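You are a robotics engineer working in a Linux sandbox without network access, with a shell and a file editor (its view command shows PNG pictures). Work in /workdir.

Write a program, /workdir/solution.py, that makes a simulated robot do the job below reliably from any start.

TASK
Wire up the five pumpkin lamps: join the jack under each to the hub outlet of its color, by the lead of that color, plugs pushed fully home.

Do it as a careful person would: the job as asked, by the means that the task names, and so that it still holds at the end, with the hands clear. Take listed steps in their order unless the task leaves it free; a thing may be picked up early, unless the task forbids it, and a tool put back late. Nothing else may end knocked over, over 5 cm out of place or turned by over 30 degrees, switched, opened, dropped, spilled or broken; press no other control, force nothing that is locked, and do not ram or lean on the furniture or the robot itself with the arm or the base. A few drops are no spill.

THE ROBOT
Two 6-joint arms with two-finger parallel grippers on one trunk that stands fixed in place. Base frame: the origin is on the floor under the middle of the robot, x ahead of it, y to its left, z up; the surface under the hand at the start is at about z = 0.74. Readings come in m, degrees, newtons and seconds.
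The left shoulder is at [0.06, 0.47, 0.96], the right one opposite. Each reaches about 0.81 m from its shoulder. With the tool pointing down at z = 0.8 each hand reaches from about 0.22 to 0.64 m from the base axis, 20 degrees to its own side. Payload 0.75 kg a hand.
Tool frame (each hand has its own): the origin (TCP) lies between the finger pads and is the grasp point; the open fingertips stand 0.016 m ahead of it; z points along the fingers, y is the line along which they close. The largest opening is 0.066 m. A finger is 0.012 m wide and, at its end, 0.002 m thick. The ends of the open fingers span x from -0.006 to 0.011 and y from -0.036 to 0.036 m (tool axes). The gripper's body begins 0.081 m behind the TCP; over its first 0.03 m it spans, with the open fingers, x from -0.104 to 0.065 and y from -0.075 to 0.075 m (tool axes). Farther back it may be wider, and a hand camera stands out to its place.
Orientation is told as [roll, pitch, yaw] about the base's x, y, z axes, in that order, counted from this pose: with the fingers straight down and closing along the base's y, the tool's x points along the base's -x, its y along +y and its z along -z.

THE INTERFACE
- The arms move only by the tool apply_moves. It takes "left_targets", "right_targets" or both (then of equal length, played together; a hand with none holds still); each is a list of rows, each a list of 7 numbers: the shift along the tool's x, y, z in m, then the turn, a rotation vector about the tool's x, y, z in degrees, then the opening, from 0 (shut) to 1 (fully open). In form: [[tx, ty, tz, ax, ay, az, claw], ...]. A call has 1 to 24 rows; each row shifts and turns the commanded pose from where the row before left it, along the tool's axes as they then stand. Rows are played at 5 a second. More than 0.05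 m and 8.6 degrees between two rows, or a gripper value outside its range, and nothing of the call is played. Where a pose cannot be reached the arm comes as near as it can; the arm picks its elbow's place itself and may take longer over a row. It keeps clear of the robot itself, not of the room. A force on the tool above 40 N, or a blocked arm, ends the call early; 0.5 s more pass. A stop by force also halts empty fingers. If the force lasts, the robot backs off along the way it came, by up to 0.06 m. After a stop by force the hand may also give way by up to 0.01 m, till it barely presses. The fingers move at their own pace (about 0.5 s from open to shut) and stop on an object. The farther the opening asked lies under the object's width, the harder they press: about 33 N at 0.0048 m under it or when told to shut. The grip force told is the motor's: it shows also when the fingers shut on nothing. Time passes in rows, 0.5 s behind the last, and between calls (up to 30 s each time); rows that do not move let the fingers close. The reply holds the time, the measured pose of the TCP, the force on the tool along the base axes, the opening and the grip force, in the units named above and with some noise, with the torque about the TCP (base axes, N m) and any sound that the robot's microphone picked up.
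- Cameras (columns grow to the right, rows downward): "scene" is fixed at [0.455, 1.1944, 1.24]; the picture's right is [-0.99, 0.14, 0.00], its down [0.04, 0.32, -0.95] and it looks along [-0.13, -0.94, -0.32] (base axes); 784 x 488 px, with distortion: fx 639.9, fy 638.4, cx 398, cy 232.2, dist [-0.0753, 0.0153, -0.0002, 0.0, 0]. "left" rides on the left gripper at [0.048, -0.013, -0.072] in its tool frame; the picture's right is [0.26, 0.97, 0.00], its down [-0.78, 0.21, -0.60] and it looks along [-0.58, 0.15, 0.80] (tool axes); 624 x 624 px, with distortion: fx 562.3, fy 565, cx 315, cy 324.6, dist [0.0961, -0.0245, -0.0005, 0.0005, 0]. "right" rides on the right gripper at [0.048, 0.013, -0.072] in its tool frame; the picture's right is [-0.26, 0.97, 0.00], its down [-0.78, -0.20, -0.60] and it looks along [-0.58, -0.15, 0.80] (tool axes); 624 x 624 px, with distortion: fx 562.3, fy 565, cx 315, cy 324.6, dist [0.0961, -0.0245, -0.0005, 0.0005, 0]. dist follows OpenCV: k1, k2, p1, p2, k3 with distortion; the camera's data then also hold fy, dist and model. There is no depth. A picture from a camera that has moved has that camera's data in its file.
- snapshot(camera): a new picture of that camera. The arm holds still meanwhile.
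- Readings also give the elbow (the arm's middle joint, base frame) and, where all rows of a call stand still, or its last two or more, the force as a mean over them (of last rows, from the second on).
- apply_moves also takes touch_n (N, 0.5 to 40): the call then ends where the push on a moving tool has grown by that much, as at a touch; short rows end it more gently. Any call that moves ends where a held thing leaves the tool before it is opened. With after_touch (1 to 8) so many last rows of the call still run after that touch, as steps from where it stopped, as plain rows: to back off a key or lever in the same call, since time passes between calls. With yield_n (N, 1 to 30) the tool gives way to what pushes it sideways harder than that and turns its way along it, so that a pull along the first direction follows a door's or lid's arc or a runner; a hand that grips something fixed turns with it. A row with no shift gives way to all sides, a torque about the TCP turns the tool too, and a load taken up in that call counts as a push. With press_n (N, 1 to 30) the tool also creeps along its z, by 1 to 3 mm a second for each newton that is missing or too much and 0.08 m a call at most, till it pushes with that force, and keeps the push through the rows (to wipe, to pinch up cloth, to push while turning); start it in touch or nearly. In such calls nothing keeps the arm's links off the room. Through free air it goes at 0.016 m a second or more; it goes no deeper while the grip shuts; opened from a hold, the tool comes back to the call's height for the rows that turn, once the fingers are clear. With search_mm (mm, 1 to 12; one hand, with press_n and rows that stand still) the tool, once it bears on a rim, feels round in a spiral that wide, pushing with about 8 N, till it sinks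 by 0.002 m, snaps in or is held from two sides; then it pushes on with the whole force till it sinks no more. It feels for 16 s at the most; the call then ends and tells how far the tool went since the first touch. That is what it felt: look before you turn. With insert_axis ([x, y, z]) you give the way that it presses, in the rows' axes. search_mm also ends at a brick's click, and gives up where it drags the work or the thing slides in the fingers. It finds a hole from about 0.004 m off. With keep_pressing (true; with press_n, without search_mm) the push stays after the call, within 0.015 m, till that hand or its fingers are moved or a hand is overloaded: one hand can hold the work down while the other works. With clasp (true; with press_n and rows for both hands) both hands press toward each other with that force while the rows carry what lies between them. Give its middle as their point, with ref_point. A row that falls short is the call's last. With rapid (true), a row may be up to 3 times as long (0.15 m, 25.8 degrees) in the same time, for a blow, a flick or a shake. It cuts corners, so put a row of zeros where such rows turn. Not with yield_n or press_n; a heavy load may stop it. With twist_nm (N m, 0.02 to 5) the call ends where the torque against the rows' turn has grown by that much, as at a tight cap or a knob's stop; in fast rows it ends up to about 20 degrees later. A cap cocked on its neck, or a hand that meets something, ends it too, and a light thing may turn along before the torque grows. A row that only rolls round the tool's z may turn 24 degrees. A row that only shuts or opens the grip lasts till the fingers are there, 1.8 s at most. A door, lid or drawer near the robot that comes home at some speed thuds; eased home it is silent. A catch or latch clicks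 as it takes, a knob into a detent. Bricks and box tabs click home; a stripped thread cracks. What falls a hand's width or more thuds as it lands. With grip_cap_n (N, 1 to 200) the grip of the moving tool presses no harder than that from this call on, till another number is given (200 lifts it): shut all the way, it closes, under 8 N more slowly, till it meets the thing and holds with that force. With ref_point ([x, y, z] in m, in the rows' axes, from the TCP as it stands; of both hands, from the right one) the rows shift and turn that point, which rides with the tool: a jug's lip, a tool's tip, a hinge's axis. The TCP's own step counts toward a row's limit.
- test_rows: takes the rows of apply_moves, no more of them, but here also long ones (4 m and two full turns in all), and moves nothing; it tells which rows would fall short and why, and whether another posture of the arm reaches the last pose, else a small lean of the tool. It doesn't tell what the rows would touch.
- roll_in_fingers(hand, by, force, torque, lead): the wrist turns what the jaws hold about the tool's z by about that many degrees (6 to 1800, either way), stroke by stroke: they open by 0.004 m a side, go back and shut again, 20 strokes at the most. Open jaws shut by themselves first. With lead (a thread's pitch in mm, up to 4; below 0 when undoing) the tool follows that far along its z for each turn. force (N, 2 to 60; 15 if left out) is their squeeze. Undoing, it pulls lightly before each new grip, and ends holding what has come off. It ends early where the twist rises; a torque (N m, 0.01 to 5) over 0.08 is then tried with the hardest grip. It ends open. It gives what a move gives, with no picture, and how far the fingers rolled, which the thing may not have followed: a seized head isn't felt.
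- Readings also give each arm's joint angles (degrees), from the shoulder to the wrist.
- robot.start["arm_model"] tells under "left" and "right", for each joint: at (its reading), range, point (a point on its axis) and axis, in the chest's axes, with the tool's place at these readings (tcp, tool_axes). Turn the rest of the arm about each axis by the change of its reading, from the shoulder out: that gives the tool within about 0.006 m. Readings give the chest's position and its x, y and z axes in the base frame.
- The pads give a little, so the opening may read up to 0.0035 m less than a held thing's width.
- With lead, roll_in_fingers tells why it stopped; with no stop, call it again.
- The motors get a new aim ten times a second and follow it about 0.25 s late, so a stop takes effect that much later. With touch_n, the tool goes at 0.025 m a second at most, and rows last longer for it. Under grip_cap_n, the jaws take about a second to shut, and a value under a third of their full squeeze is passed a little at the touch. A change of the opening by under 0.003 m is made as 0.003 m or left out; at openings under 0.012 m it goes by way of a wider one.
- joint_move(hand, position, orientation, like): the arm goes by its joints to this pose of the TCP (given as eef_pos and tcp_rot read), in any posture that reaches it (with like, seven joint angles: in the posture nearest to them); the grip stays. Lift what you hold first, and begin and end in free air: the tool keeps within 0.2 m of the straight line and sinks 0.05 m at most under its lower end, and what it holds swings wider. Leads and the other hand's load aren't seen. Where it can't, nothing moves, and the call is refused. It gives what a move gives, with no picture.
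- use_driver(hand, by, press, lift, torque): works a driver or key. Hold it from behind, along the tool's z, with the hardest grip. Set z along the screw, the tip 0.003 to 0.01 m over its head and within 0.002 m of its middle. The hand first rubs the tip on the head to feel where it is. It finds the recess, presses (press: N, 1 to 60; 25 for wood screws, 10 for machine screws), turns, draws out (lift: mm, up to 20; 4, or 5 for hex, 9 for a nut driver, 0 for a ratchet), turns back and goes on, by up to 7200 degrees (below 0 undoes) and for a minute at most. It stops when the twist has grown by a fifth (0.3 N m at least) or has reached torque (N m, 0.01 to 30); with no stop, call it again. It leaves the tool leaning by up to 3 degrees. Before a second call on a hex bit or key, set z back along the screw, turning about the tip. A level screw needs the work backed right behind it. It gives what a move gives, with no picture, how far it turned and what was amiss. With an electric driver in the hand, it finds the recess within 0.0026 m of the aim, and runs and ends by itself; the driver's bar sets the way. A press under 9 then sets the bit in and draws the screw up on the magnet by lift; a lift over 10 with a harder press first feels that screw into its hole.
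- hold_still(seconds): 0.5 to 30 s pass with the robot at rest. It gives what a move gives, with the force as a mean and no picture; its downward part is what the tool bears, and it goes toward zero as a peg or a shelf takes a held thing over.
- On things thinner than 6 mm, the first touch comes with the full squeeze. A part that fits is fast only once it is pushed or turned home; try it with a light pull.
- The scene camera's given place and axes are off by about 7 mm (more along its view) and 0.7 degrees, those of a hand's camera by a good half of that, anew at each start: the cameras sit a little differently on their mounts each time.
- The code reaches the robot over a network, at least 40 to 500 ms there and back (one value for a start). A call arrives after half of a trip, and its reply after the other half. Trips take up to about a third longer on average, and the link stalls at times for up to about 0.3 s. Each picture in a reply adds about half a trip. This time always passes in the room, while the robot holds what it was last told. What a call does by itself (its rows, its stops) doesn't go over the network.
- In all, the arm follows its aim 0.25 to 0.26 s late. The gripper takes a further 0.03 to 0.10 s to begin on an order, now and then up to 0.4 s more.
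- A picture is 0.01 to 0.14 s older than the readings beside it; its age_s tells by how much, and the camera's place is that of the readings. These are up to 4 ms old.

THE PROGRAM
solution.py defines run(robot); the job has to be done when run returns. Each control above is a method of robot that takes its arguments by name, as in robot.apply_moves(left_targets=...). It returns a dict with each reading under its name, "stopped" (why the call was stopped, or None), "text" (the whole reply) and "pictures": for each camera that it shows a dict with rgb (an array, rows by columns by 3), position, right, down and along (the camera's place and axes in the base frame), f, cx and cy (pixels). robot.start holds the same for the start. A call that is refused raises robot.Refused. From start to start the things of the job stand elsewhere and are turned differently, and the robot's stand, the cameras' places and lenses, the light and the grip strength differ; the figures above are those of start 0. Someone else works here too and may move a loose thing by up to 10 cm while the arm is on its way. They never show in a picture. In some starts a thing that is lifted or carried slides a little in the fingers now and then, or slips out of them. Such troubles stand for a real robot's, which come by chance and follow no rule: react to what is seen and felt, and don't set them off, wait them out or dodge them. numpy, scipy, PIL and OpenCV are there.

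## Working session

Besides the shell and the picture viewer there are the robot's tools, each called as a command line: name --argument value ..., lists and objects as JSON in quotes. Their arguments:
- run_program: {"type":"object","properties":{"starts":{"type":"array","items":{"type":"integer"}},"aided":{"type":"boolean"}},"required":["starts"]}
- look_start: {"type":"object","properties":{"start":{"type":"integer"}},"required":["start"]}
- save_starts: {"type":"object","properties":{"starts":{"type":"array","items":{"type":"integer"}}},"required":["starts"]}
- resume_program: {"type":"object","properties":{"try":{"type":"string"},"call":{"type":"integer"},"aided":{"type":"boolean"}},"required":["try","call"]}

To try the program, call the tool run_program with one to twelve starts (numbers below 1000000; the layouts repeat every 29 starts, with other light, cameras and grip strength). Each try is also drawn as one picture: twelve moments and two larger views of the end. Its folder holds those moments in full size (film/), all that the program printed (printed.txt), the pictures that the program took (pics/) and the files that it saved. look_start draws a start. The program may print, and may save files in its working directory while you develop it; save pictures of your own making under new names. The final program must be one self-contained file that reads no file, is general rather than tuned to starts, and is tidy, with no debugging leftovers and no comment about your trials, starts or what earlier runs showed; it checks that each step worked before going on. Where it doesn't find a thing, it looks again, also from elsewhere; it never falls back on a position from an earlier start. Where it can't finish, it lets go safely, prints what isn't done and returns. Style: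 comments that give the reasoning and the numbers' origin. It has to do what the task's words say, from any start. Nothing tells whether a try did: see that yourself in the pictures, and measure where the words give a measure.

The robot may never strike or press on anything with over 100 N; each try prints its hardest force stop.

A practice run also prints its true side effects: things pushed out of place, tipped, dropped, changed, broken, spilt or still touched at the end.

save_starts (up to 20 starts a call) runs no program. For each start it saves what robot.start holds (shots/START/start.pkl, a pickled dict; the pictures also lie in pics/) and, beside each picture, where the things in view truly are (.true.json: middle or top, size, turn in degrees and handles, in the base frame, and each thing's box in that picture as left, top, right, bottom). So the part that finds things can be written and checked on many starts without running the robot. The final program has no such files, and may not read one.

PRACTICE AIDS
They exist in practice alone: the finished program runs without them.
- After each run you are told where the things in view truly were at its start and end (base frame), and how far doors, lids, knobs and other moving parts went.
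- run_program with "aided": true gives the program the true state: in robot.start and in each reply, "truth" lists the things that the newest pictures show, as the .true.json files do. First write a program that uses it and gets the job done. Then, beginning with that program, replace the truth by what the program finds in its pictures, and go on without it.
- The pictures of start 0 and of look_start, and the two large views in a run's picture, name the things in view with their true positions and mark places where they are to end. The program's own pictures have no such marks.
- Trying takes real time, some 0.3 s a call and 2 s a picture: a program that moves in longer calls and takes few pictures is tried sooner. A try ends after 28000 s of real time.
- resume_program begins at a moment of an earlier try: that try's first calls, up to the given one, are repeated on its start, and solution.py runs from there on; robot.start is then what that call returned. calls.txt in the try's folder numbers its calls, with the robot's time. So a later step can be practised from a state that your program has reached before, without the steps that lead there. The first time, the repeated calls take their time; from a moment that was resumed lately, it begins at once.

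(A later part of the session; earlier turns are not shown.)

```bash
cd /workdir && sed -n 1000,1400p solution.py
```

```text
                       box_edges(box((0.036, 0.065), (-0.026, 0.026), (-0.092, -0.070))),
                       box_edges(box((-0.030, 0.030), (-0.030, 0.030), (-0.230, -0.135)), 0.02)])
FINGER = 1e-3 * np.array([[-81, -28, 28, 28], [-55, -27, 27, 26], [-10, -13, 14, 13.3], [16, -1.5, 8.3, 2]])
TIP_CORNERS = np.array([[-0.0015, 0, 0.016], [0.0083, 0, 0.016]])

# The robot's own bench and the arms' feet, in the base frame.
BENCH = np.array([box((-0.3, 0.18), (-0.63, 0.63), (0.78, 0.838)),
                  box((-0.1, 0.135), (0.395, 0.545), (0.83, 0.99)),
                  box((-0.1, 0.135), (-0.545, -0.395), (0.83, 0.99))])
# In the fixture's frame: the hub, its switch, the riser, the row of pumpkins (flanks, crowns) and their stems.
FIXTURE = np.array([box((0, 0.06), (-0.122, 0.122), (-0.03, 0.03)),
                    box((0.02, 0.046), (-0.115, -0.07), (0.03, 0.04)),
                    box((0.0594, 0.2), (-0.34, 0.34), (-0.03, 0.077)),
                    box((0.066, 0.19), (-0.32, 0.32), (0.077, 0.145)),
                    box((0.085, 0.17), (-0.31, 0.31), (0.145, 0.175)),
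                    box((0.11, 0.14), (-0.28, 0.28), (0.175, 0.2))])
# The bright metal tabs by which hub and riser are screwed down.
TABS = np.array([box(x, sorted(side * np.array(y)), (-0.03, -0.027)) for side in (-1, 1)
                 for x, y in (((0.018, 0.042), (0.122, 0.15)), ((0.115, 0.145), (0.34, 0.37)))])
TABLE_DEPTH = 0.27  # from the hub's face to the table's near edge
ABOVE_CORDS = 0.875  # cords arch from the jacks at z = 0.825; the fingertips hang 16 mm under the TCP, and sag


def finger_points(opening):
    z = np.linspace(FINGER[0, 0], FINGER[-1, 0], 13)
    low, high, outer = (np.interp(z, FINGER[:, 0], FINGER[:, k]) for k in (1, 2, 3))
    return np.vstack([np.c_[low + (high - low) * share, side * (opening / 2 + outer), z]
                      for share in (0, 0.5, 1) for side in (-1, 1)])


def seated_box(slot):
    """A plug that sits in a slot, in the fixture's frame."""
    return SLOTS[slot] + box((-TAIL_L, 0), (-BARREL_R, BARREL_R), (-BARREL_R, BARREL_R))


def strain(q):
    """How awkward a posture is: a nearly straight elbow or wrist makes the arm soft and its steps coarse. All costs
    in this program are on this scale: 1 is an elbow 17 degrees straighter than the 65 that are comfortable."""
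    return max(rad(65) - q[2], 0) ** 2 * 12 + max(rad(32) - q[4], 0) ** 2 * 12 + max(abs(q[5]) - rad(140), 0) ** 2 * 4


# ---------------------------------------------------------------- finding the fixture

FLUSH = 0.0011  # the face of a plug that is home shows 0.5 mm off its ring, and a view is good to 0.3 mm


def match_rings(camera, rings):
    """Which slots a picture's rings are, with nothing known but the table's height. A ring's size gives its
    distance; the two rows' unlike pitches make the match unique once both show. Gives (slots, fixture's origin)."""
    if len(rings) < 4:
        return None
    seen = np.array([m for _, m in rings])
    rays = np.c_[seen[:, :2], np.ones(len(seen))] @ camera[:3, :3].T
    points = camera[:3, 3] + rays * (RING_R * np.sqrt(np.abs(rays[:, 0])) / seen[:, 2])[:, None]
    anchor = points[np.linalg.norm(points - points.mean(0), axis=1).argmin()]
    matches = []
    for slot in SLOTS:
        slots = np.linalg.norm((points - anchor + slot)[:, None] - SLOTS, axis=2).argmin(1)
        a, b = SLOTS[slots] - SLOTS[slots].mean(0), points - points.mean(0)
        if len(set(slots)) < len(slots) or slots.min() > 4 or slots.max() < 5:
            continue
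        R = nearest_rotation(b.T @ a + 1e-4 * np.eye(3))
        matches.append((np.sqrt(((b - a @ R.T) ** 2).sum(1).mean()), list(slots), anchor - slot))
    matches.sort(key=lambda m: m[0])
    if matches and matches[0][0] < 0.008 and abs(matches[0][2][2] - OUTLET_Z) < 0.06:
        return matches[0][1:]
    return None


class Station:
    """The two arms, and the hub and riser as they have measured them."""

    def __init__(self, robot):
        self.arms = [Arm(robot, hand) for hand in HANDS]
        self.place = self.colours = None
        self.votes = np.zeros((len(SLOTS), len(COLOURS)))
        self.filled = set()
        self.active = None

    @property
    def fixture(self):
        return fixture_pose(self.place)

    def slot_pose(self, slot):
        return self.fixture @ pose(SLOTS[slot])

    def clearance(self, M, opening, held=None, fingers=True):
        """How near the hand at the pose M (with a plug held at `held`) comes to anything that stands fast."""
        body = apply(M, HAND_BODY)
        parts = [body] + [apply(M, finger_points(opening))] * fingers
        if held is not None:
            parts.append(apply(M @ held, np.outer(np.linspace(-TAIL_L, PIN_L, 5), EX)))
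        points = np.vstack(parts)
        nearest = min(body[:, 2].min() - TABLE_Z - 0.01, box_distance(points, BENCH))
        if self.place is not None:
            boxes = np.array([*FIXTURE, *map(seated_box, self.filled)])
            nearest = min(nearest, box_distance(apply(inverse(self.fixture), points), boxes))
        return nearest

    def route(self, arm, target, held=None):
        """Poses on a clear way to the target: up, across and down again, so that neither the fingers nor a plug get
        under a cord; higher and nearer the free middle if need be, or lower if nothing else is in reach.
        A free move ends up to a centimetre off its command, hence the 15 mm that are asked for."""
        opening = max(arm.opening, arm.width)
        lane = 0.33 if self.place is None else self.place[0] - TABLE_DEPTH / 2  # half way from the bench to the hub
        enough = min(0.015, *(self.clearance(M, opening, held) - 0.002 for M in (arm.tool, target)))
        across = (target[:3, 3] - arm.tool[:3, 3]) * [1, 1, 0]
        ends = (shifted(arm.tool, unit(across) * min(np.linalg.norm(across), 0.02)), target)  # eases a taut cord
        # (least height, share of the way to the lane); the last is the straight line, which a short move tries first.
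        detours = [(ABOVE_CORDS, 0), (ABOVE_CORDS, 0.5), (0.89, 1), (0.94, 0.5), (1.02, 1),
                   (0.84, 0), (0.84, 0.5), (0, 0)]
        best = (min(enough, 0.003) - 0.004, None)
        for height, inward in detours[-1:] * bool(np.linalg.norm(across) < 0.03) + detours:
            detour = [shifted(M, [(lane - M[0, 3]) * inward, 0, max(height - M[2, 3], 0)])
                      for M in ends if inward or M[2, 3] < height]
            poses = [M for M in detour if arm.reach(M, rad(3)) is not None] + [target]
            path = [arm.q]
            for M in poses:
                path += arm.between(path[-1], arm.cal.joints(M), 0.015)
            if np.abs(np.diff(path, axis=0)).max() > rad(30):  # the wrist would flip
                continue
            nearest = min(self.clearance(arm.cal.tool(q), opening, held) for q in path[1:])
            if nearest >= enough:
                return poses
            if nearest > best[0]:
                best = (nearest, poses)
        if best[1] is None:
            raise NoWay(f"no clear way for the {arm.hand} arm")
        return best[1]

    def travel(self, arm, target, held=None):
        """One arm works at a time; the other waits on its own side."""
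        if self.active not in (None, arm):
            self.park(self.active)
        if arm.reach(target, rad(6)) is None:
            raise Setback(f"out of the {arm.hand} arm's reach")
        self.active = arm
        arm.go(*self.route(arm, target, held), step=0.035 if held is None else 0.02)

    def park(self, arm):
        """High over the lane on the arm's own side, out of the other's way."""
        self.travel(arm, pose([0.30, 0.36 * arm.side, 0.98], hand_axes(0, 0)))
        self.active = None

    def note_rings(self, arm, pic):
        """Add a picture's rings to the calibration. After three views it tells which ring is where by itself."""
        rings, camera = find_rings(pic), arm.cal.camera(pic.q)
        if len(arm.cal.ring_views) < 3:
            match = match_rings(camera, rings)
            if match is None:
                return
            slots = match[0]
            if self.place is None:
                self.place = np.r_[match[1][:2], 0]
        else:
            c = apply(inverse(camera) @ self.fixture, SLOTS[:, None] + RING)
            expected = middle_and_size(c[..., :2] / c[..., 2:])
            miss = [np.linalg.norm((expected - m) * [1, 1, 6], axis=1) / m[2] for _, m in rings]
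            rings, slots = [r for r, m in zip(rings, miss) if m.min() < 1], [m.argmin() for m in miss if m.min() < 1]
        if rings:
            for slot, (colour, _) in zip(slots, rings):
                self.votes[slot, COLOURS.index(colour)] += 1
            arm.cal.ring_views.append((pic.q, slots, np.array([m for _, m in rings])))
            widths = [100, 30, 10, 3] if len(arm.cal.ring_views) < 5 else [10, 2]
            self.place = adjust([a.cal for a in self.arms], self.place, widths)

    def viewpoint(self, arm, point, distance, yaw, tilt, lean=0):
        """The tool's pose at which its camera looks at the point. Angles in degrees, mirrored for the right arm."""
        R = hand_axes(*rad([yaw * arm.side, tilt, lean * arm.side]))
        mount = arm.cal.mount()
        return pose(point - R @ (mount[:3, 3] + mount[:3, 2] * distance), R)

    def look_at(self, arm, M):
        """A picture from this pose of the tool, or None if there is no way there."""
        if arm.reach(M) is None or self.clearance(M, FULL_OPENING) < 0.02:
            return None
        arm.opening = FULL_OPENING
        try:
            self.travel(arm, M)
        except NoWay:
            return None
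        return arm.look()

    def look_from(self, arm, point, distance, yaw, tilt, lean=0):
        """A picture from there, or from the nearest such view that the arm can take; None if there is none."""
        views = (self.look_at(arm, self.viewpoint(arm, point, distance * nearer, yaw + turned, tilt, lean))
                 for turned, nearer in ((0, 1), (-8, 1), (8, 1), (-16, 0.9), (16, 0.9), (-28, 0.8)))
        return next(filter(None, views), None)

    def side_views(self, slot):
        """Up to four pictures of a slot from unlike sides, as (arm, picture, camera). At 55 degrees to the plug's
        axis a gap at the panel shows nearly in full, and the ring is still a clear ellipse."""
        jack, views, used = self.slot_pose(slot), [], []
        point = apply(jack, -BARREL_L / 2 * EX)
        for arm in self.arms:
            for way in lattice([0.17, 0.22], np.arange(-60, 46, 15), [-5, 5, 15, 25]):
                M = self.viewpoint(arm, point, *way)
                q, sight = arm.reach(M), (M @ arm.cal.mount())[:3, 2]
                slant = angle_between(sight, jack[:3, 0])
                if q is not None and rad(40) < slant < rad(70):
                    cost = abs(slant - rad(55)) + strain(q) / 10 + way[0] + 0.1 * (arm is not self.active)
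                    views.append((cost, arm, M, sight))
        for _, arm, M, sight in sorted(views, key=lambda view: view[0]):
            if len(used) < 4 and all(angle_between(sight, other) > rad(20) for other in used):
                seen = self.look_at(arm, M)
                if seen is not None:
                    used.append(sight)
                    yield (arm, *seen)

    def gap(self, slot):
        """How far the slot's plug stands off the panel, measured against its ring: inf if the ring is bare, None if
        cords hide it in all views. One clear view shows that a plug is home; else a second side is measured too."""
        jack, gaps = self.slot_pose(slot), []
        for arm, pic, camera in self.side_views(slot):
            fingers = finger_mask(pic, arm.cal.mount(), arm.width)
            hidden = fingers | plug_mask(pic, camera, jack[:3, 3], jack[:3, 0], 0.002)
            shift, agreeing = fit_rings(pic, camera, self.fixture, hidden, [slot])
            gap, score = fit_seated(pic, camera, jack @ pose(shift), fingers)
            # A plug leaves 32 of its ring's edge points bare. The calibration is good to a millimetre or so, so part
            # of a ring that seems 3 mm off, like a plug that seems sunk into the panel, is mixed up with a cord.
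            if agreeing < (16 if np.linalg.norm(shift) < 0.003 else 26):
                continue
            if score > 0.72 and gap > -0.0007:
                gaps.append(gap)
                if len(gaps) == 2 or (gap < FLUSH and agreeing >= 26 and score > 0.8):
                    break
            elif score <= 0.72 and hole_shows(pic, camera, jack @ pose(shift)):
                return np.inf
        return np.mean(gaps) if gaps else None

    def calibrate(self, arm):
        """The fingers tell how the camera sits; the rings, seen from many sides, tell the arm's errors."""
        # Two openings are needed; where a cord behind the fingers spoils their outline, another place is tried.
        for opening, y in ((0.05, 0.25), (0.025, 0.25), (0.04, 0.15), (0.03, 0.35), (0.045, 0.42), (0.025, 0.1)):
            if len(arm.cal.finger_views) < 2:
                arm.opening = opening
                self.travel(arm, pose([0.28, y * arm.side, 0.87], hand_axes(0, rad(-10))))
                arm.grip(opening)
                pic = arm.look()[0]
                edges = find_finger_edges(pic, arm.cal.mount(), arm.width)
                if edges is not None:
                    arm.cal.finger_views.append((pic, arm.width, *edges))
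        # (place along the fixture, distance, yaw, tilt, lean): three wide views, then nearer ones at odd angles.
        wide = [(0, 0.36, -20, 15, 0), (0.04, 0.33, 0, 20, -12), (-0.05, 0.38, -40, 20, 0), (0.15, 0.38, -10, 15, 0),
                (-0.15, 0.4, -45, 20, 0), (0.25, 0.36, 0, 15, 0), (0, 0.3, -30, 25, 0)]
        near = [(0.1, 0.3, -45, 10, 10), (0.02, 0.24, -60, 30, 0), (0.15, 0.27, 30, 25, 0), (0.1, 0.28, 55, 5, -15),
                (0.03, 0.24, -5, 38, -20), (0.16, 0.24, 10, 0, 12), (0.08, 0.22, -20, 35, 15), (0.2, 0.2, 0, 30, 0)]
        for views, wanted in ((wide, 3), (near, 11)):
            for y, *view in views:
                if len(arm.cal.ring_views) < wanted:
                    # Until the fixture is found, the middle of the arms' common reach is searched.
                    middle = np.r_[[0.48, 0] if self.place is None else self.place[:2], OUTLET_Z]
                    seen = self.look_from(arm, middle + [0.025, y * arm.side, 0.02], *view)
                    if seen is not None:
                        self.note_rings(arm, seen[0])
            if len(arm.cal.ring_views) < 3:
                raise Setback("the hub and the jacks were not found")

    def read_colours(self):
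        """Each row has each colour once: take the order that most sightings agree with."""
        if ((self.votes.sum(1) == 0).reshape(2, 5).sum(1) > 1).any():
            raise Setback("the colours of the outlets and jacks were not all seen")
        self.colours = [COLOURS[k] for row in (self.votes[:5], self.votes[5:])
                        for k in linear_sum_assignment(-row / (row.sum(1, keepdims=True) + 1))[1]]


# ---------------------------------------------------------------- what lies on the table

CELL = 0.002
MAP_X, MAP_Y = np.arange(0.1, 0.7, CELL), np.arange(-0.66, 0.66, CELL)
# Views as (arm, distance to its own side, slanted). From 0.38 m straight above, each covers 0.4 m of the table's
# length. The slanted ones, from the robot's side, see under the plugs that stand out from the hub.
VIEWS = [(k, y, False) for k in range(2) for y in (0.09, 0.29, 0.49)]
SLANTED_VIEWS = [(k, y, True) for k in range(2) for y in (0.03, 0.2, 0.4)]


def blocked_mask(pic, camera, boxes):
    """1 where any of the boxes (given in the frame that `camera` is in) shows."""
    mask = np.zeros(pic.rgb.shape[:2], np.uint8)
    for bounds in boxes:
        c = apply(inverse(camera), box_edges(bounds, 0.01))
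        c = c[(c[:, 2] > 0.01) & (np.abs(c[:, :2]).max(1) < 3 * c[:, 2])]
        if len(c) > 2:
            cv2.fillPoly(mask, [cv2.convexHull(np.int32(pic.project(c, np.eye(4))))], 1)
    return mask


def same_place(a, b, within=0.015):
    return a.colour == b.colour and np.linalg.norm(a.middle - b.middle) < within


class Table:
    """The loose plugs and a map of the cords, as last seen. `fresh` holds the views taken, and `recent` the plugs
    seen, since a lead was last moved."""

    def __init__(self, station):
        self.station = station
        self.plugs, self.recent, self.doubted = [], [], []
        self.paint = {colour: np.zeros((len(MAP_X), len(MAP_Y)), bool) for colour in COLOURS}
        self.fresh = set()

    def disturbed(self):
        self.fresh, self.recent = set(), []

    def forget(self, plug):
        self.plugs = [p for p in self.plugs if p is not plug and not same_place(p, plug)]

    def doubt(self, plug):
        """Nothing was there from close by: it has been moved. What is doubted twice in one place is no plug."""
        self.doubted.append(plug)
        self.forget(plug)
        self.disturbed()

    def on_table(self, points, margin=0.0):
        """Whether points lie over the free top: before the hub, before the riser's wings, or beside the riser."""
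        x, y = np.moveaxis(apply(inverse(self.station.fixture), points), -1, 0)[:2]
        back = np.where(np.abs(y) < 0.122, 0, np.where(np.abs(y) < 0.34, 0.0594, 0.2))
        return (x > margin - TABLE_DEPTH) & (x < back - margin) & (np.abs(np.asarray(points)[..., 1]) < 0.64 - margin)

    def note(self, arm, pic, camera, slanted=False):
        """Take in a picture: what it shows of the table replaces what was known there before the last move."""
        station = self.station
        boxes = [*FIXTURE, *(seated_box(slot) + [[-0.002], [0.002]] for slot in station.filled)]
        hidden = (blocked_mask(pic, inverse(station.fixture) @ camera, boxes) | blocked_mask(pic, camera, BENCH)
                  | finger_mask(pic, arm.cal.mount(), arm.width))
        masks = {colour: mask * (1 - hidden) for colour, mask in paint_masks(pic, arm.table).items()}
        masks["white"] *= 1 - blocked_mask(pic, inverse(station.fixture) @ camera, TABS)

        def in_view(points):
            pixels, depth = pic.project(points, camera), (points - camera[:3, 3]) @ camera[:3, 2]
            u, v = np.moveaxis(np.clip(pixels + 0.5, 0, np.array(hidden.shape[::-1]) - 1).astype(int), -1, 0)
            return pic.inside(pixels, 6) & (hidden[v, u] == 0) & (depth > 0.03) & (depth < 0.5), u, v

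        def may_lie_at(spot):
            return self.on_table(spot) and np.linalg.norm(spot - camera[:3, 3]) < 0.55  # a barrel 12 pixels thick

        if not slanted:
            cells = np.stack(np.meshgrid(MAP_X, MAP_Y, [TABLE_Z + 2 * CORD_R], indexing="ij"), -1)[:, :, 0]
            shown, u, v = in_view(cells)
            shown &= self.on_table(cells, 0.004)
            for colour in COLOURS:
                self.paint[colour][shown] = masks[colour][v[shown], u[shown]] > 0.5
        self.plugs = [p for p in self.plugs
                      if p in self.recent or not in_view(np.array([p.face, p.middle, p.tail]))[0].all()]
        for plug in find_plugs(pic, camera, masks, may_lie_at, hidden):
            if (sum(same_place(plug, p, 0.006) for p in self.doubted) < 2
                    and not any(same_place(plug, p) and p.score > plug.score for p in self.recent)):
                self.update(plug, plug)

    def update(self, old, new):
        self.forget(old)
        self.plugs.append(new)
        self.recent.append(new)

    def look(self, view):
        station, arm, slanted = self.station, self.station.arms[view[0]], view[2]
        point = np.array([station.place[0] - 0.11, view[1] * arm.side, TABLE_Z])
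        self.fresh.add(view)
        seen = station.look_from(arm, point, *((0.32, 0, -5) if slanted else (0.38, 90, -30)))
        if seen is not None:
            self.note(arm, *seen, slanted)

    def view_of(self, point):
        return min(VIEWS, key=lambda view: abs(view[1] * self.station.arms[view[0]].side - point[1]))

    def painted(self, colours, points):
        """Whether any of these colours lies at each of the points."""
        i = np.clip((points[..., 0] - MAP_X[0]) / CELL + 0.5, 0, len(MAP_X) - 1).astype(int)
        j = np.clip((points[..., 1] - MAP_Y[0]) / CELL + 0.5, 0, len(MAP_Y) - 1).astype(int)
        return np.any([self.paint[colour][i, j] for colour in colours], 0)

    def clutter(self, plug, reach, own=False):
        """Length of cord (m) that lies on the plug or within `reach` beside it; its own cord counts if asked for."""
        along, beside = np.meshgrid(np.arange(-BARREL_L, PIN_L, CELL), np.arange(-reach, reach + 1e-4, CELL))
        points = plug.face + along[..., None] * plug.axis + beside[..., None] * direction(plug.yaw + np.pi / 2)
        cells = self.painted([c for c in COLOURS if c != plug.colour], points)
        if own:
            cells |= self.painted([plug.colour], points) & (np.abs(beside) > BARREL_R + 0.005)
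        return cells.sum() * CELL ** 2 / (2 * CORD_R)

    def follow_cord(self, colour, start):
        """The painted points of a cord, and how far along it each lies from `start` (nan if they don't hang together).
        Gaps of up to 4 cm, where it passes under something, are bridged, but count fivefold in finding the way."""
        i, j = np.nonzero(self.paint[colour])
        points = np.c_[MAP_X[i], MAP_Y[j]]
        for plug in self.plugs:
            if plug.colour == colour:
                points = points[np.linalg.norm(points - plug.face[:2], axis=1) > BARREL_L]
        if len(points) < 20:
            raise Setback(f"the {colour} cord is not to be seen")
        tree = cKDTree(points)
        steps = tree.sparse_distance_matrix(tree, 0.04, output_type="coo_matrix").tocsr()
        steps.data += 4 * np.maximum(steps.data - 1.5 * CELL, 0)
        pieces, away = connected_components(steps)[1], np.linalg.norm(points - start[:2], axis=1)
        first = np.argmin(away + (np.bincount(pieces)[pieces] < 20))  # 20 cells are 2 cm of cord; less is a speck
        cost, before = dijkstra(steps, indices=first, return_predecessors=True)
        lengths = np.where(np.isfinite(cost), away[first], np.nan)
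        for k in np.argsort(cost):
            if before[k] >= 0:
                lengths[k] = lengths[before[k]] + np.linalg.norm(points[k] - points[before[k]])
        return np.c_[points, np.full(len(points), TABLE_Z + CORD_R)], lengths
```

```bash
cd /workdir && sed -n 1400,1760p solution.py
```

```text
        return np.c_[points, np.full(len(points), TABLE_Z + CORD_R)], lengths


# ---------------------------------------------------------------- grips

# With the wrist tilted back by 35 degrees the hand clears the pumpkins, and its camera sees plug and ring together.
WORK_TILT = rad(35)
PIN_TIP = np.array([PIN_L, 0, 0])
RELEASE_OPENING = 0.024  # 6 mm beside the barrel, and still clear of the next outlet's plug
GRIP_BEHIND = 0.0115  # from the barrel's face to the middle of the fingers' ends


def nominal_hold(tilt=WORK_TILT, flipped=False, lean=0.0):
    """The frame in the tool's that a plug is meant to have. The fingertips reach 5 mm past its axis, 1 mm short of
    the table (less if the hand leans), and stay 7 mm behind its face, so that they clear the panel at the end."""
    up, ahead = rot_y(tilt) @ -EZ, rot_y(tilt) @ -EX
    depth = min(0.005, (0.0055 - 0.008 * abs(np.sin(lean))) / np.cos(lean))
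    middle = TIP_CORNERS.mean(0)
    axis = -ahead if flipped else ahead
    return held_pose(middle + up * (((TIP_CORNERS - middle) @ up).min() + depth) + axis * GRIP_BEHIND, axis)


def bite(held):
    """How far the fingertips reach past a held plug's axis."""
    return -apply(inverse(held), TIP_CORNERS)[:, 2].min()


def hand_on(plug, held, lean=0.0, opening=2 * BARREL_R):
    """The tool's pose that has the plug at `held`, raised as far as keeps the fingertips 0.5 mm off the table."""
    frame = pose(plug.face, rot_z(plug.yaw) @ rot_y(-plug.pitch) @ rot_x(lean))
    M = frame @ inverse(held)
    lowest = apply(M, TIP_CORNERS)[:, 2].min() - (opening / 2 + FINGER[-1, 3]) * abs(M[2, 1])
    return shifted(M, frame[:3, 2] * max(TABLE_Z + 0.0005 - lowest, 0) / max(frame[2, 2], 0.3))


class Grasp:
    """One way for one arm to take a plug: `lean` is the hand's roll about the plug's axis."""

    def __init__(self, arm, tilt=WORK_TILT, flipped=False, lean=0.0):
        self.arm, self.lean, self.kind = arm, lean, (arm.hand, tilt, flipped)
        self.hold = nominal_hold(tilt, flipped, lean)
        self.opening = 0.030 if abs(lean) < rad(5) else 0.024  # leaning, the lower finger meets the table early
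        self.for_plugging = tilt == WORK_TILT and not flipped and abs(lean) < rad(16)
        self.oddness = (lean / rad(18)) ** 2 + flipped + abs(tilt - WORK_TILT)

    def tool(self, plug, back=0.0, opening=2 * BARREL_R):
        """The tool's pose, so far back along its fingers. A plug that seems to hover is gripped up to 2 mm deeper:
        too deep a grip still holds, too shallow a one doesn't."""
        lower = Plug(plug.colour, plug.face - EZ * np.clip(plug.clear, 0, 0.002), plug.axis)
        return hand_on(lower, self.hold, self.lean, opening) @ pose(-back * EZ)

    def cost(self, plug, station, least_room=0.004, slack=0.0):
        """None if the arm can't do it. Less than 12 mm of room round the hand counts against a grip."""
        poses = [self.tool(plug, back) for back in (0, 0.03, 0.065)]
        joints = [self.arm.reach(M, slack) for M in poses[::2]]
        if joints[0] is None or joints[1] is None:
            return None
        room = min(station.clearance(M, self.opening) for M in poses)
        if room < least_room:
            return None
        return self.oddness + strain(joints[0]) / 2 + max(0.012 - room, 0) * 150


def all_grasps(arm):
    """Besides the grip for plugging in, those that reach plugs near the bench, the hub or the riser."""
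    return [Grasp(arm, tilt, flipped, lean) for tilt in (WORK_TILT, rad(15), 0, rad(-20)) for flipped in (False, True)
            for lean in rad([0, 8, -8, 15, -15, 22, -22, 28, -28])]


def plugging_pose(jack, held, depth, lean=0.0, above=0.0):
    """The tool's pose that puts the held plug's tip so deep into the jack."""
    return jack @ pose([depth - PIN_L, 0, above], rot_x(lean)) @ inverse(held)


LOOK_DEPTH = -0.028  # from here the barrel shows clear of its ring in the picture
WAY_IN = ((-0.06, 0.035), (LOOK_DEPTH, 0.004), (PIN_L + 0.002, 0.0))  # (depth, height above the jack)


def plugging_lean(station, arm, slot, held, slack=0.0):
    """(cost, lean) of the easiest way for this arm to fill the slot, or None. A plug is round, so the hand may
    lean toward its own shoulder to reach farther."""
    jack, ways = station.slot_pose(slot), []
    for lean in rad(np.arange(-30, 31, 7.5)):
        poses = [plugging_pose(jack, held, depth, lean, above) for depth, above in WAY_IN]
        joints = [arm.reach(M, slack) for M in poses]
        if all(q is not None for q in joints) and station.clearance(poses[-1], 0, fingers=False) > 0.008:
            ways.append((strain(joints[-1]) + (lean / rad(40)) ** 2, lean))
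    return min(ways, default=None)


# ---------------------------------------------------------------- pushing a plug home

# A joint that is run through this much has left its dead band and ends at the same side of it each time.
RUN_UP = rad([1, 2.2, 1.5, 2, 1.2, 1.5])
SEATING_PUSH = 17  # N: past the catch a pin still rubs with about 10, and the fingers slide from about 20 on
STIFFNESS = np.array([160, 220, 200, 30, 50, 30])  # N m/rad: the motors' torque against their lag


def line_up(arm, jack, held, lean):
    """Bring the pin's tip within a millimetre of the jack's axis, 7 mm before it. Friction forbids small
    corrections, so each one is made with a fresh run-up. Tells how far off the tip still is."""
    def tip(q):
        return apply(inverse(jack) @ arm.cal.tool(q) @ held, PIN_TIP)

    goal = arm.cal.joints(plugging_pose(jack, held, -0.007, lean))
    for length in (0.015, 0.02, 0.025, 0.03):
        way = goal - arm.cal.joints(plugging_pose(jack, held, -0.007 - length, lean))
        run = np.sign(way) * np.maximum(np.abs(way), RUN_UP)
        if tip(goal - run)[0] < -0.017:
            break
    aim = goal + arm.aim - arm.q - arm.lead + np.sign(run) * DEAD_BAND
    for tries in range(7):
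        arm.play([aim - run] * 3 + [aim - run * share for share in np.linspace(7 / 8, 0, 8)])
        off = np.linalg.norm(tip(arm.q)[1:])
        if off < 0.001 + 0.0002 * tries:
            break
        aim = aim + (goal - arm.q) * (1 if tries == 0 else 0.6)
    return off


def push_home(arm, jack, held, deepest):
    """Feed the plug along the jack's axis until it snaps, and on to its stop. A soft arm that is simply told to go
    deeper sags, and the plug buckles in the pinch; so the tip is steered back to the axis after each step, and what
    it falls short is turned into force along that axis alone. Beyond `deepest` the fingers would only slide on the
    barrel. Tells whether it snapped; the arm is left without load."""
    step, tip, rest, friction = 0.0012, apply(held, PIN_TIP), arm.aim - arm.q, arm.force
    to_jack = np.kron(np.eye(2), jack[:3, :3].T)
    last, centre, snapped = None, None, False
    for _ in range(50):
        p, J = apply(inverse(jack) @ arm.tool, tip), to_jack @ arm.jacobian(tip)
        push = (friction - arm.force) @ jack[:3, 0]
        if "snap" in arm.text and last is not None:
            snapped, deepest = True, p[0] + 0.0035  # past its catch, a plug has 3 mm to go at most
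        elif snapped and push > SEATING_PUSH:
            break
        # A pin enters its hole under 10 N and meets the catch 5 mm deep; one that bears more sooner is on the rim.
        # Beyond that, only the robot's own stop at 40 N limits the push.
        if (p[0] < 0.003 and push > np.interp(p[0], [0.0005, 0.003], [13, 24])) or np.linalg.norm(arm.force) > 36:
            break
        if centre is None and p[0] > 0.0015:
            centre = p[1:]  # from here on the hole itself tells where its axis is
        off = p[1:] - (0 if centre is None else centre)
        # Off by more than the pin's radius, or with the jaws closing in, the plug is giving way in the fingers.
        if p[0] > deepest or np.linalg.norm(off) > (0.004 if centre is None else 0.0028) or arm.width < 0.008:
            break
        if (arm.force - friction)[2] < -3.5:
            off[1] = max(off[1], 0)  # the arm already strains upward; more would make it jump when friction lets go
        short = np.clip(step - (p[0] - last), -0.001, 0.002) if last is not None and p[0] > -0.004 else 0
        force = short * (1200 if centre is None else 2000)  # N for each m that it fell short
        last = p[0]
        motion = np.linalg.solve(J, np.r_[step - 0.7 * short, -0.8 * off, 0, 0, 0])  # gains under 1 don't overshoot
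        try:
            arm.play([arm.aim + motion + J[0] * force / STIFFNESS])
        except Setback:
            return snapped or "snap" in arm.text
    arm.play([arm.aim, (arm.aim + arm.q + rest) / 2, arm.q + rest])
    return snapped or "snap" in arm.text


# ---------------------------------------------------------------- the job

MAX_SETBACKS = 9  # for one slot; laying a plug down or towing it counts half


class Wiring:
    """Plug after plug: find it, take it, and plug it in, or lay it down where a better grip can be had."""

    def __init__(self, robot):
        self.station = Station(robot)
        self.table = Table(self.station)
        self.holding = None  # (arm, colour, frame in the tool's) while a plug is in a hand
        self.unsure = set()  # slots to be looked at before the work goes on
        self.pushed_again = set()
        self.moved = False  # whether a lead was handled since all plugs were last measured
        self.setbacks = np.zeros(len(SLOTS))
        self.failures = []  # (slot, plug, grasp) of each attempt that didn't work

    def name(self, slot):
        return f"{self.station.colours[slot]} {'outlet' if slot < 5 else 'jack'}"

    def open_slots(self):
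        return [slot for slot in range(len(SLOTS)) if slot not in self.station.filled]

    def worth_trying(self, slots):
        return sorted(slot for slot in slots if self.setbacks[slot] < MAX_SETBACKS)

    def seated(self, colour):
        return [slot for slot in self.station.filled if self.station.colours[slot] == colour]

    def anchor(self, colour):
        """Where this lead's cord leaves its other plug, if that is plugged in."""
        seated = self.seated(colour)
        return apply(self.station.slot_pose(seated[0]), -TAIL_L * EX) if seated else None

    def loose(self, colour):
        """The best seen plugs of this colour, no more than are still to go in."""
        wanted = sum(self.station.colours[slot] == colour for slot in self.open_slots())
        return sorted((p for p in self.table.plugs if p.colour == colour), key=lambda p: -p.score)[:wanted]

    # ------------------------------------------------------------ choosing

    def order(self, slot):
        """One lead after the other, outlet first: each then lies on top of the earlier ones, and none is hooked round
        another. Leads that lie near go first, since a long carry sweeps the table. A lead waits for the outlet right
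        below its jack, in front of which its cord will hang."""
        station, colour = self.station, self.station.colours[slot]
        outlet, jack = ends = [end for end in range(len(SLOTS)) if station.colours[end] == colour]
        begun = not station.filled.isdisjoint(ends)
        waits = any(other < 5 and other != outlet and abs(SLOTS[other, 1] - SLOTS[jack, 1]) < 0.02
                    for other in self.open_slots())
        middle = apply(station.fixture, SLOTS[ends].mean(0))
        carries = [np.linalg.norm(p.face - middle) + 3 * self.table.clutter(p, 0.012) for p in self.loose(colour)]
        stubborn = 0.25 * max(self.setbacks[slot] - 1, 0) ** 2  # after four setbacks, other leads get their turn
        return min(carries, default=0) + waits - 2 * begun + 0.2 * (slot == jack) + stubborn

    def urgency(self, plug):
        """Carrying one plug, the stiff cord pushes the other about. So one that lies near the hub or the riser goes
        first, and still more one that could fall off the table."""
        ends = apply(inverse(self.station.fixture), [plug.face, plug.tail])
        return 70 * max(0.07 - box_distance(ends, FIXTURE), 0) + 130 * max(0.065 - TABLE_DEPTH - ends[:, 0].min(), 0)

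    def best_grasp(self, slot, plugs):
        """(plug, grasp, whether it goes straight to the slot), or None. Laying a plug down again costs as much as
        the most awkward plugging. What has failed before is tried another way."""
        station, ways = self.station, []
        for arm in station.arms:
            plugging = plugging_lean(station, arm, slot, nominal_hold())
            misses = sum(s == slot and g.arm is arm and g.for_plugging for s, _, g in self.failures)
            for plug in plugs:
                failed = [g for _, p, g in self.failures if same_place(p, plug)]
                trouble = (5 * np.linalg.norm(plug.face - station.slot_pose(slot)[:3, 3])
                           + 40 * self.table.clutter(plug, 0.016, True) - self.urgency(plug))
                for grasp in all_grasps(arm) if len(failed) < 3 else ():
                    cost = grasp.cost(plug, station)
                    if cost is not None:
                        direct = grasp.for_plugging and plugging is not None
                        cost += trouble + (plugging[0] + 0.5 * misses if direct else 4)
                        cost += 2 * sum(g.kind == grasp.kind for g in failed)
                        ways.append((cost, plug, grasp, direct))
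        return min(ways, key=lambda way: way[0])[1:] if ways else None

    def choose(self):
        """The next slot and how to go about it, from pictures taken since the last lead was moved."""
        table, arms = self.table, self.station.arms
        while True:
            slot = min(self.worth_trying(self.open_slots()), key=self.order)
            plugs = self.loose(self.station.colours[slot])
            way = self.best_grasp(slot, plugs)
            if way is None:
                # All of the table is looked over: for the plug if it is missing, else for its cord.
                views = sorted(VIEWS + SLANTED_VIEWS * (not plugs),
                               key=lambda v: (v[2], arms[v[0]] is not self.station.active, v))
            else:
                # Where the plug lies, and the middle too if it has to be laid down there.
                views = [table.view_of(way[0].middle)] + [view for view in VIEWS if view[1] < 0.1 and not way[2]]
            views = [view for view in views if view not in table.fresh]
            if not views:
                return slot, way
            table.look(views[0])

    # ------------------------------------------------------------ taking and laying down

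    def see_again(self, arm, plug):
        """Measure a plug from close by. Gives None if it isn't there: someone may have moved it meanwhile."""
        pic, camera = arm.look()
        now = fit_loose(pic, camera, plug, finger_mask(pic, arm.cal.mount(), arm.width))
        return now if now.score > 0.6 and shown_colour(pic, camera, now, arm.table) in (None, plug.colour) else None

    def approach(self, plug, grasp):
        """Bring the open fingers over the plug, and look until two measures agree. Gives the plug as measured."""
        arm = grasp.arm
        arm.opening = grasp.opening
        self.station.travel(arm, grasp.tool(plug, 0.065))
        for _ in range(3):
            arm.go(grasp.tool(plug, 0.028), step=0.015)  # the fingers are clear of the plug, which shows between them
            before, plug = plug, self.see_again(arm, plug)
            if plug is None:
                self.table.doubt(before)
                raise Setback(f"the {before.colour} plug is not where it was seen")
            self.table.update(before, plug)
            turned = angle_between(plug.axis, before.axis)
            if turned > rad(60) or grasp.cost(plug, self.station, 0.002, rad(3)) is None:
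                raise Setback(f"the {plug.colour} plug needs another grip")
            if turned < rad(10) and np.linalg.norm(plug.middle - before.middle) < 0.007:
                break
        return plug

    def descend(self, arm, target):
        """Down to the table in short steps; friction leaves the hand high after a long one."""
        self.table.disturbed()
        rest = arm.aim - arm.q
        for above in (0.008, 0.002, 0, 0, 0, 0):
            error = arm.tool[:3, 3] - target[:3, 3]
            if not above and error[2] < 0.0007 and np.linalg.norm(error[:2]) < 0.002:
                break
            if error[2] > above + 0.002 or not above:
                arm.go(shifted(target, EZ * above), step=0.005)
            if arm.force[2] > 11:  # more than friction explains: the fingertips bear on something
                arm.play([arm.q + rest])
                break

    def take(self, plug, grasp):
        """Grip the plug and lift it. A leaning hand goes down in two stages, as its lower finger meets the table."""
        station, arm = self.station, grasp.arm
        plug = self.approach(plug, grasp)
        self.descend(arm, grasp.tool(plug, 0, grasp.opening))
        if abs(grasp.lean) > rad(10):
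            arm.grip(0.017)
            self.descend(arm, grasp.tool(plug, 0, 0.017))
        arm.grip(0)
        # A barrel alone reads 11 mm, as the pads give a little.
        if not 0.009 < arm.width < 0.017:
            raise Setback(f"the fingers missed the {plug.colour} plug")
        self.holding = (arm, plug.colour, grasp.hold)
        self.table.forget(plug)
        if box_distance(apply(inverse(station.fixture), [plug.face + PIN_L * plug.axis]), FIXTURE) < 0.003:
            arm.go(shifted(arm.tool, -0.014 * direction(plug.yaw)), step=0.005)  # its pin may be in a hole
        # A cord that may be taut is eased by lifting toward its other end.
        anchor, lifted = self.anchor(plug.colour), arm.tool @ pose(-0.065 * EZ)
        if anchor is not None and np.linalg.norm(anchor - plug.tail) > 0.6 * CORD_L:
            eased = shifted(lifted, 0.02 * unit((anchor - plug.face) * [1, 1, 0]))
            if arm.reach(eased) is not None and station.clearance(eased, arm.width) > 0.008:
                lifted = eased
        arm.go(lifted, step=0.015)
        self.check_hold()

    def check_hold(self):
        arm, colour, _ = self.holding
        if arm.width < 0.003:
            self.holding = None
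            raise Setback(f"the {colour} plug slipped out of the fingers")

    def measure_hold(self):
        """A picture of the plug in the fingers. Gives it and the camera's pose, or None if the plug sits amiss."""
        arm, colour, held = self.holding
        pic, camera = arm.look()
        self.check_hold()
        now, score = fit_held(pic, arm.cal.mount(), arm.width, held)
        if score < 0.6:
            return None
        self.holding = (arm, colour, now)
        return (pic, camera) if self.fit_to_plug_in() else None

    def fit_to_plug_in(self):
        """Whether the plug sits so that a hard push will neither turn it nor bring the fingers to the panel."""
        arm, _, held = self.holding
        behind = -apply(inverse(held), TIP_CORNERS)[:, 0].max()
        return (0.009 < arm.width < 0.0125 and angle_between(held[:3, 0], nominal_hold()[:3, 0]) < rad(12)
                and 0.0025 < behind < 0.015 and bite(held) > 0.002)

    def laying_pose(self, spot, above=0.0):
        """The tool's pose with the held plug just over the spot: level, unless that would bring the wrist too low."""
        held = self.holding[2]
        tilt = np.arcsin(held[2, 0])
        pitch = np.clip(tilt, -WORK_TILT, WORK_TILT) - tilt
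        axis = direction(spot.yaw, pitch)
        face = np.r_[spot.middle[:2], resting_height(pitch) + 0.001] + axis * BARREL_L / 2
        return shifted(hand_on(Plug(spot.colour, face, axis), held), EZ * above)

    def laying_spot(self, slot):
        """A bare place within the cord's length, if possible one from which an arm can take the plug straight to
```

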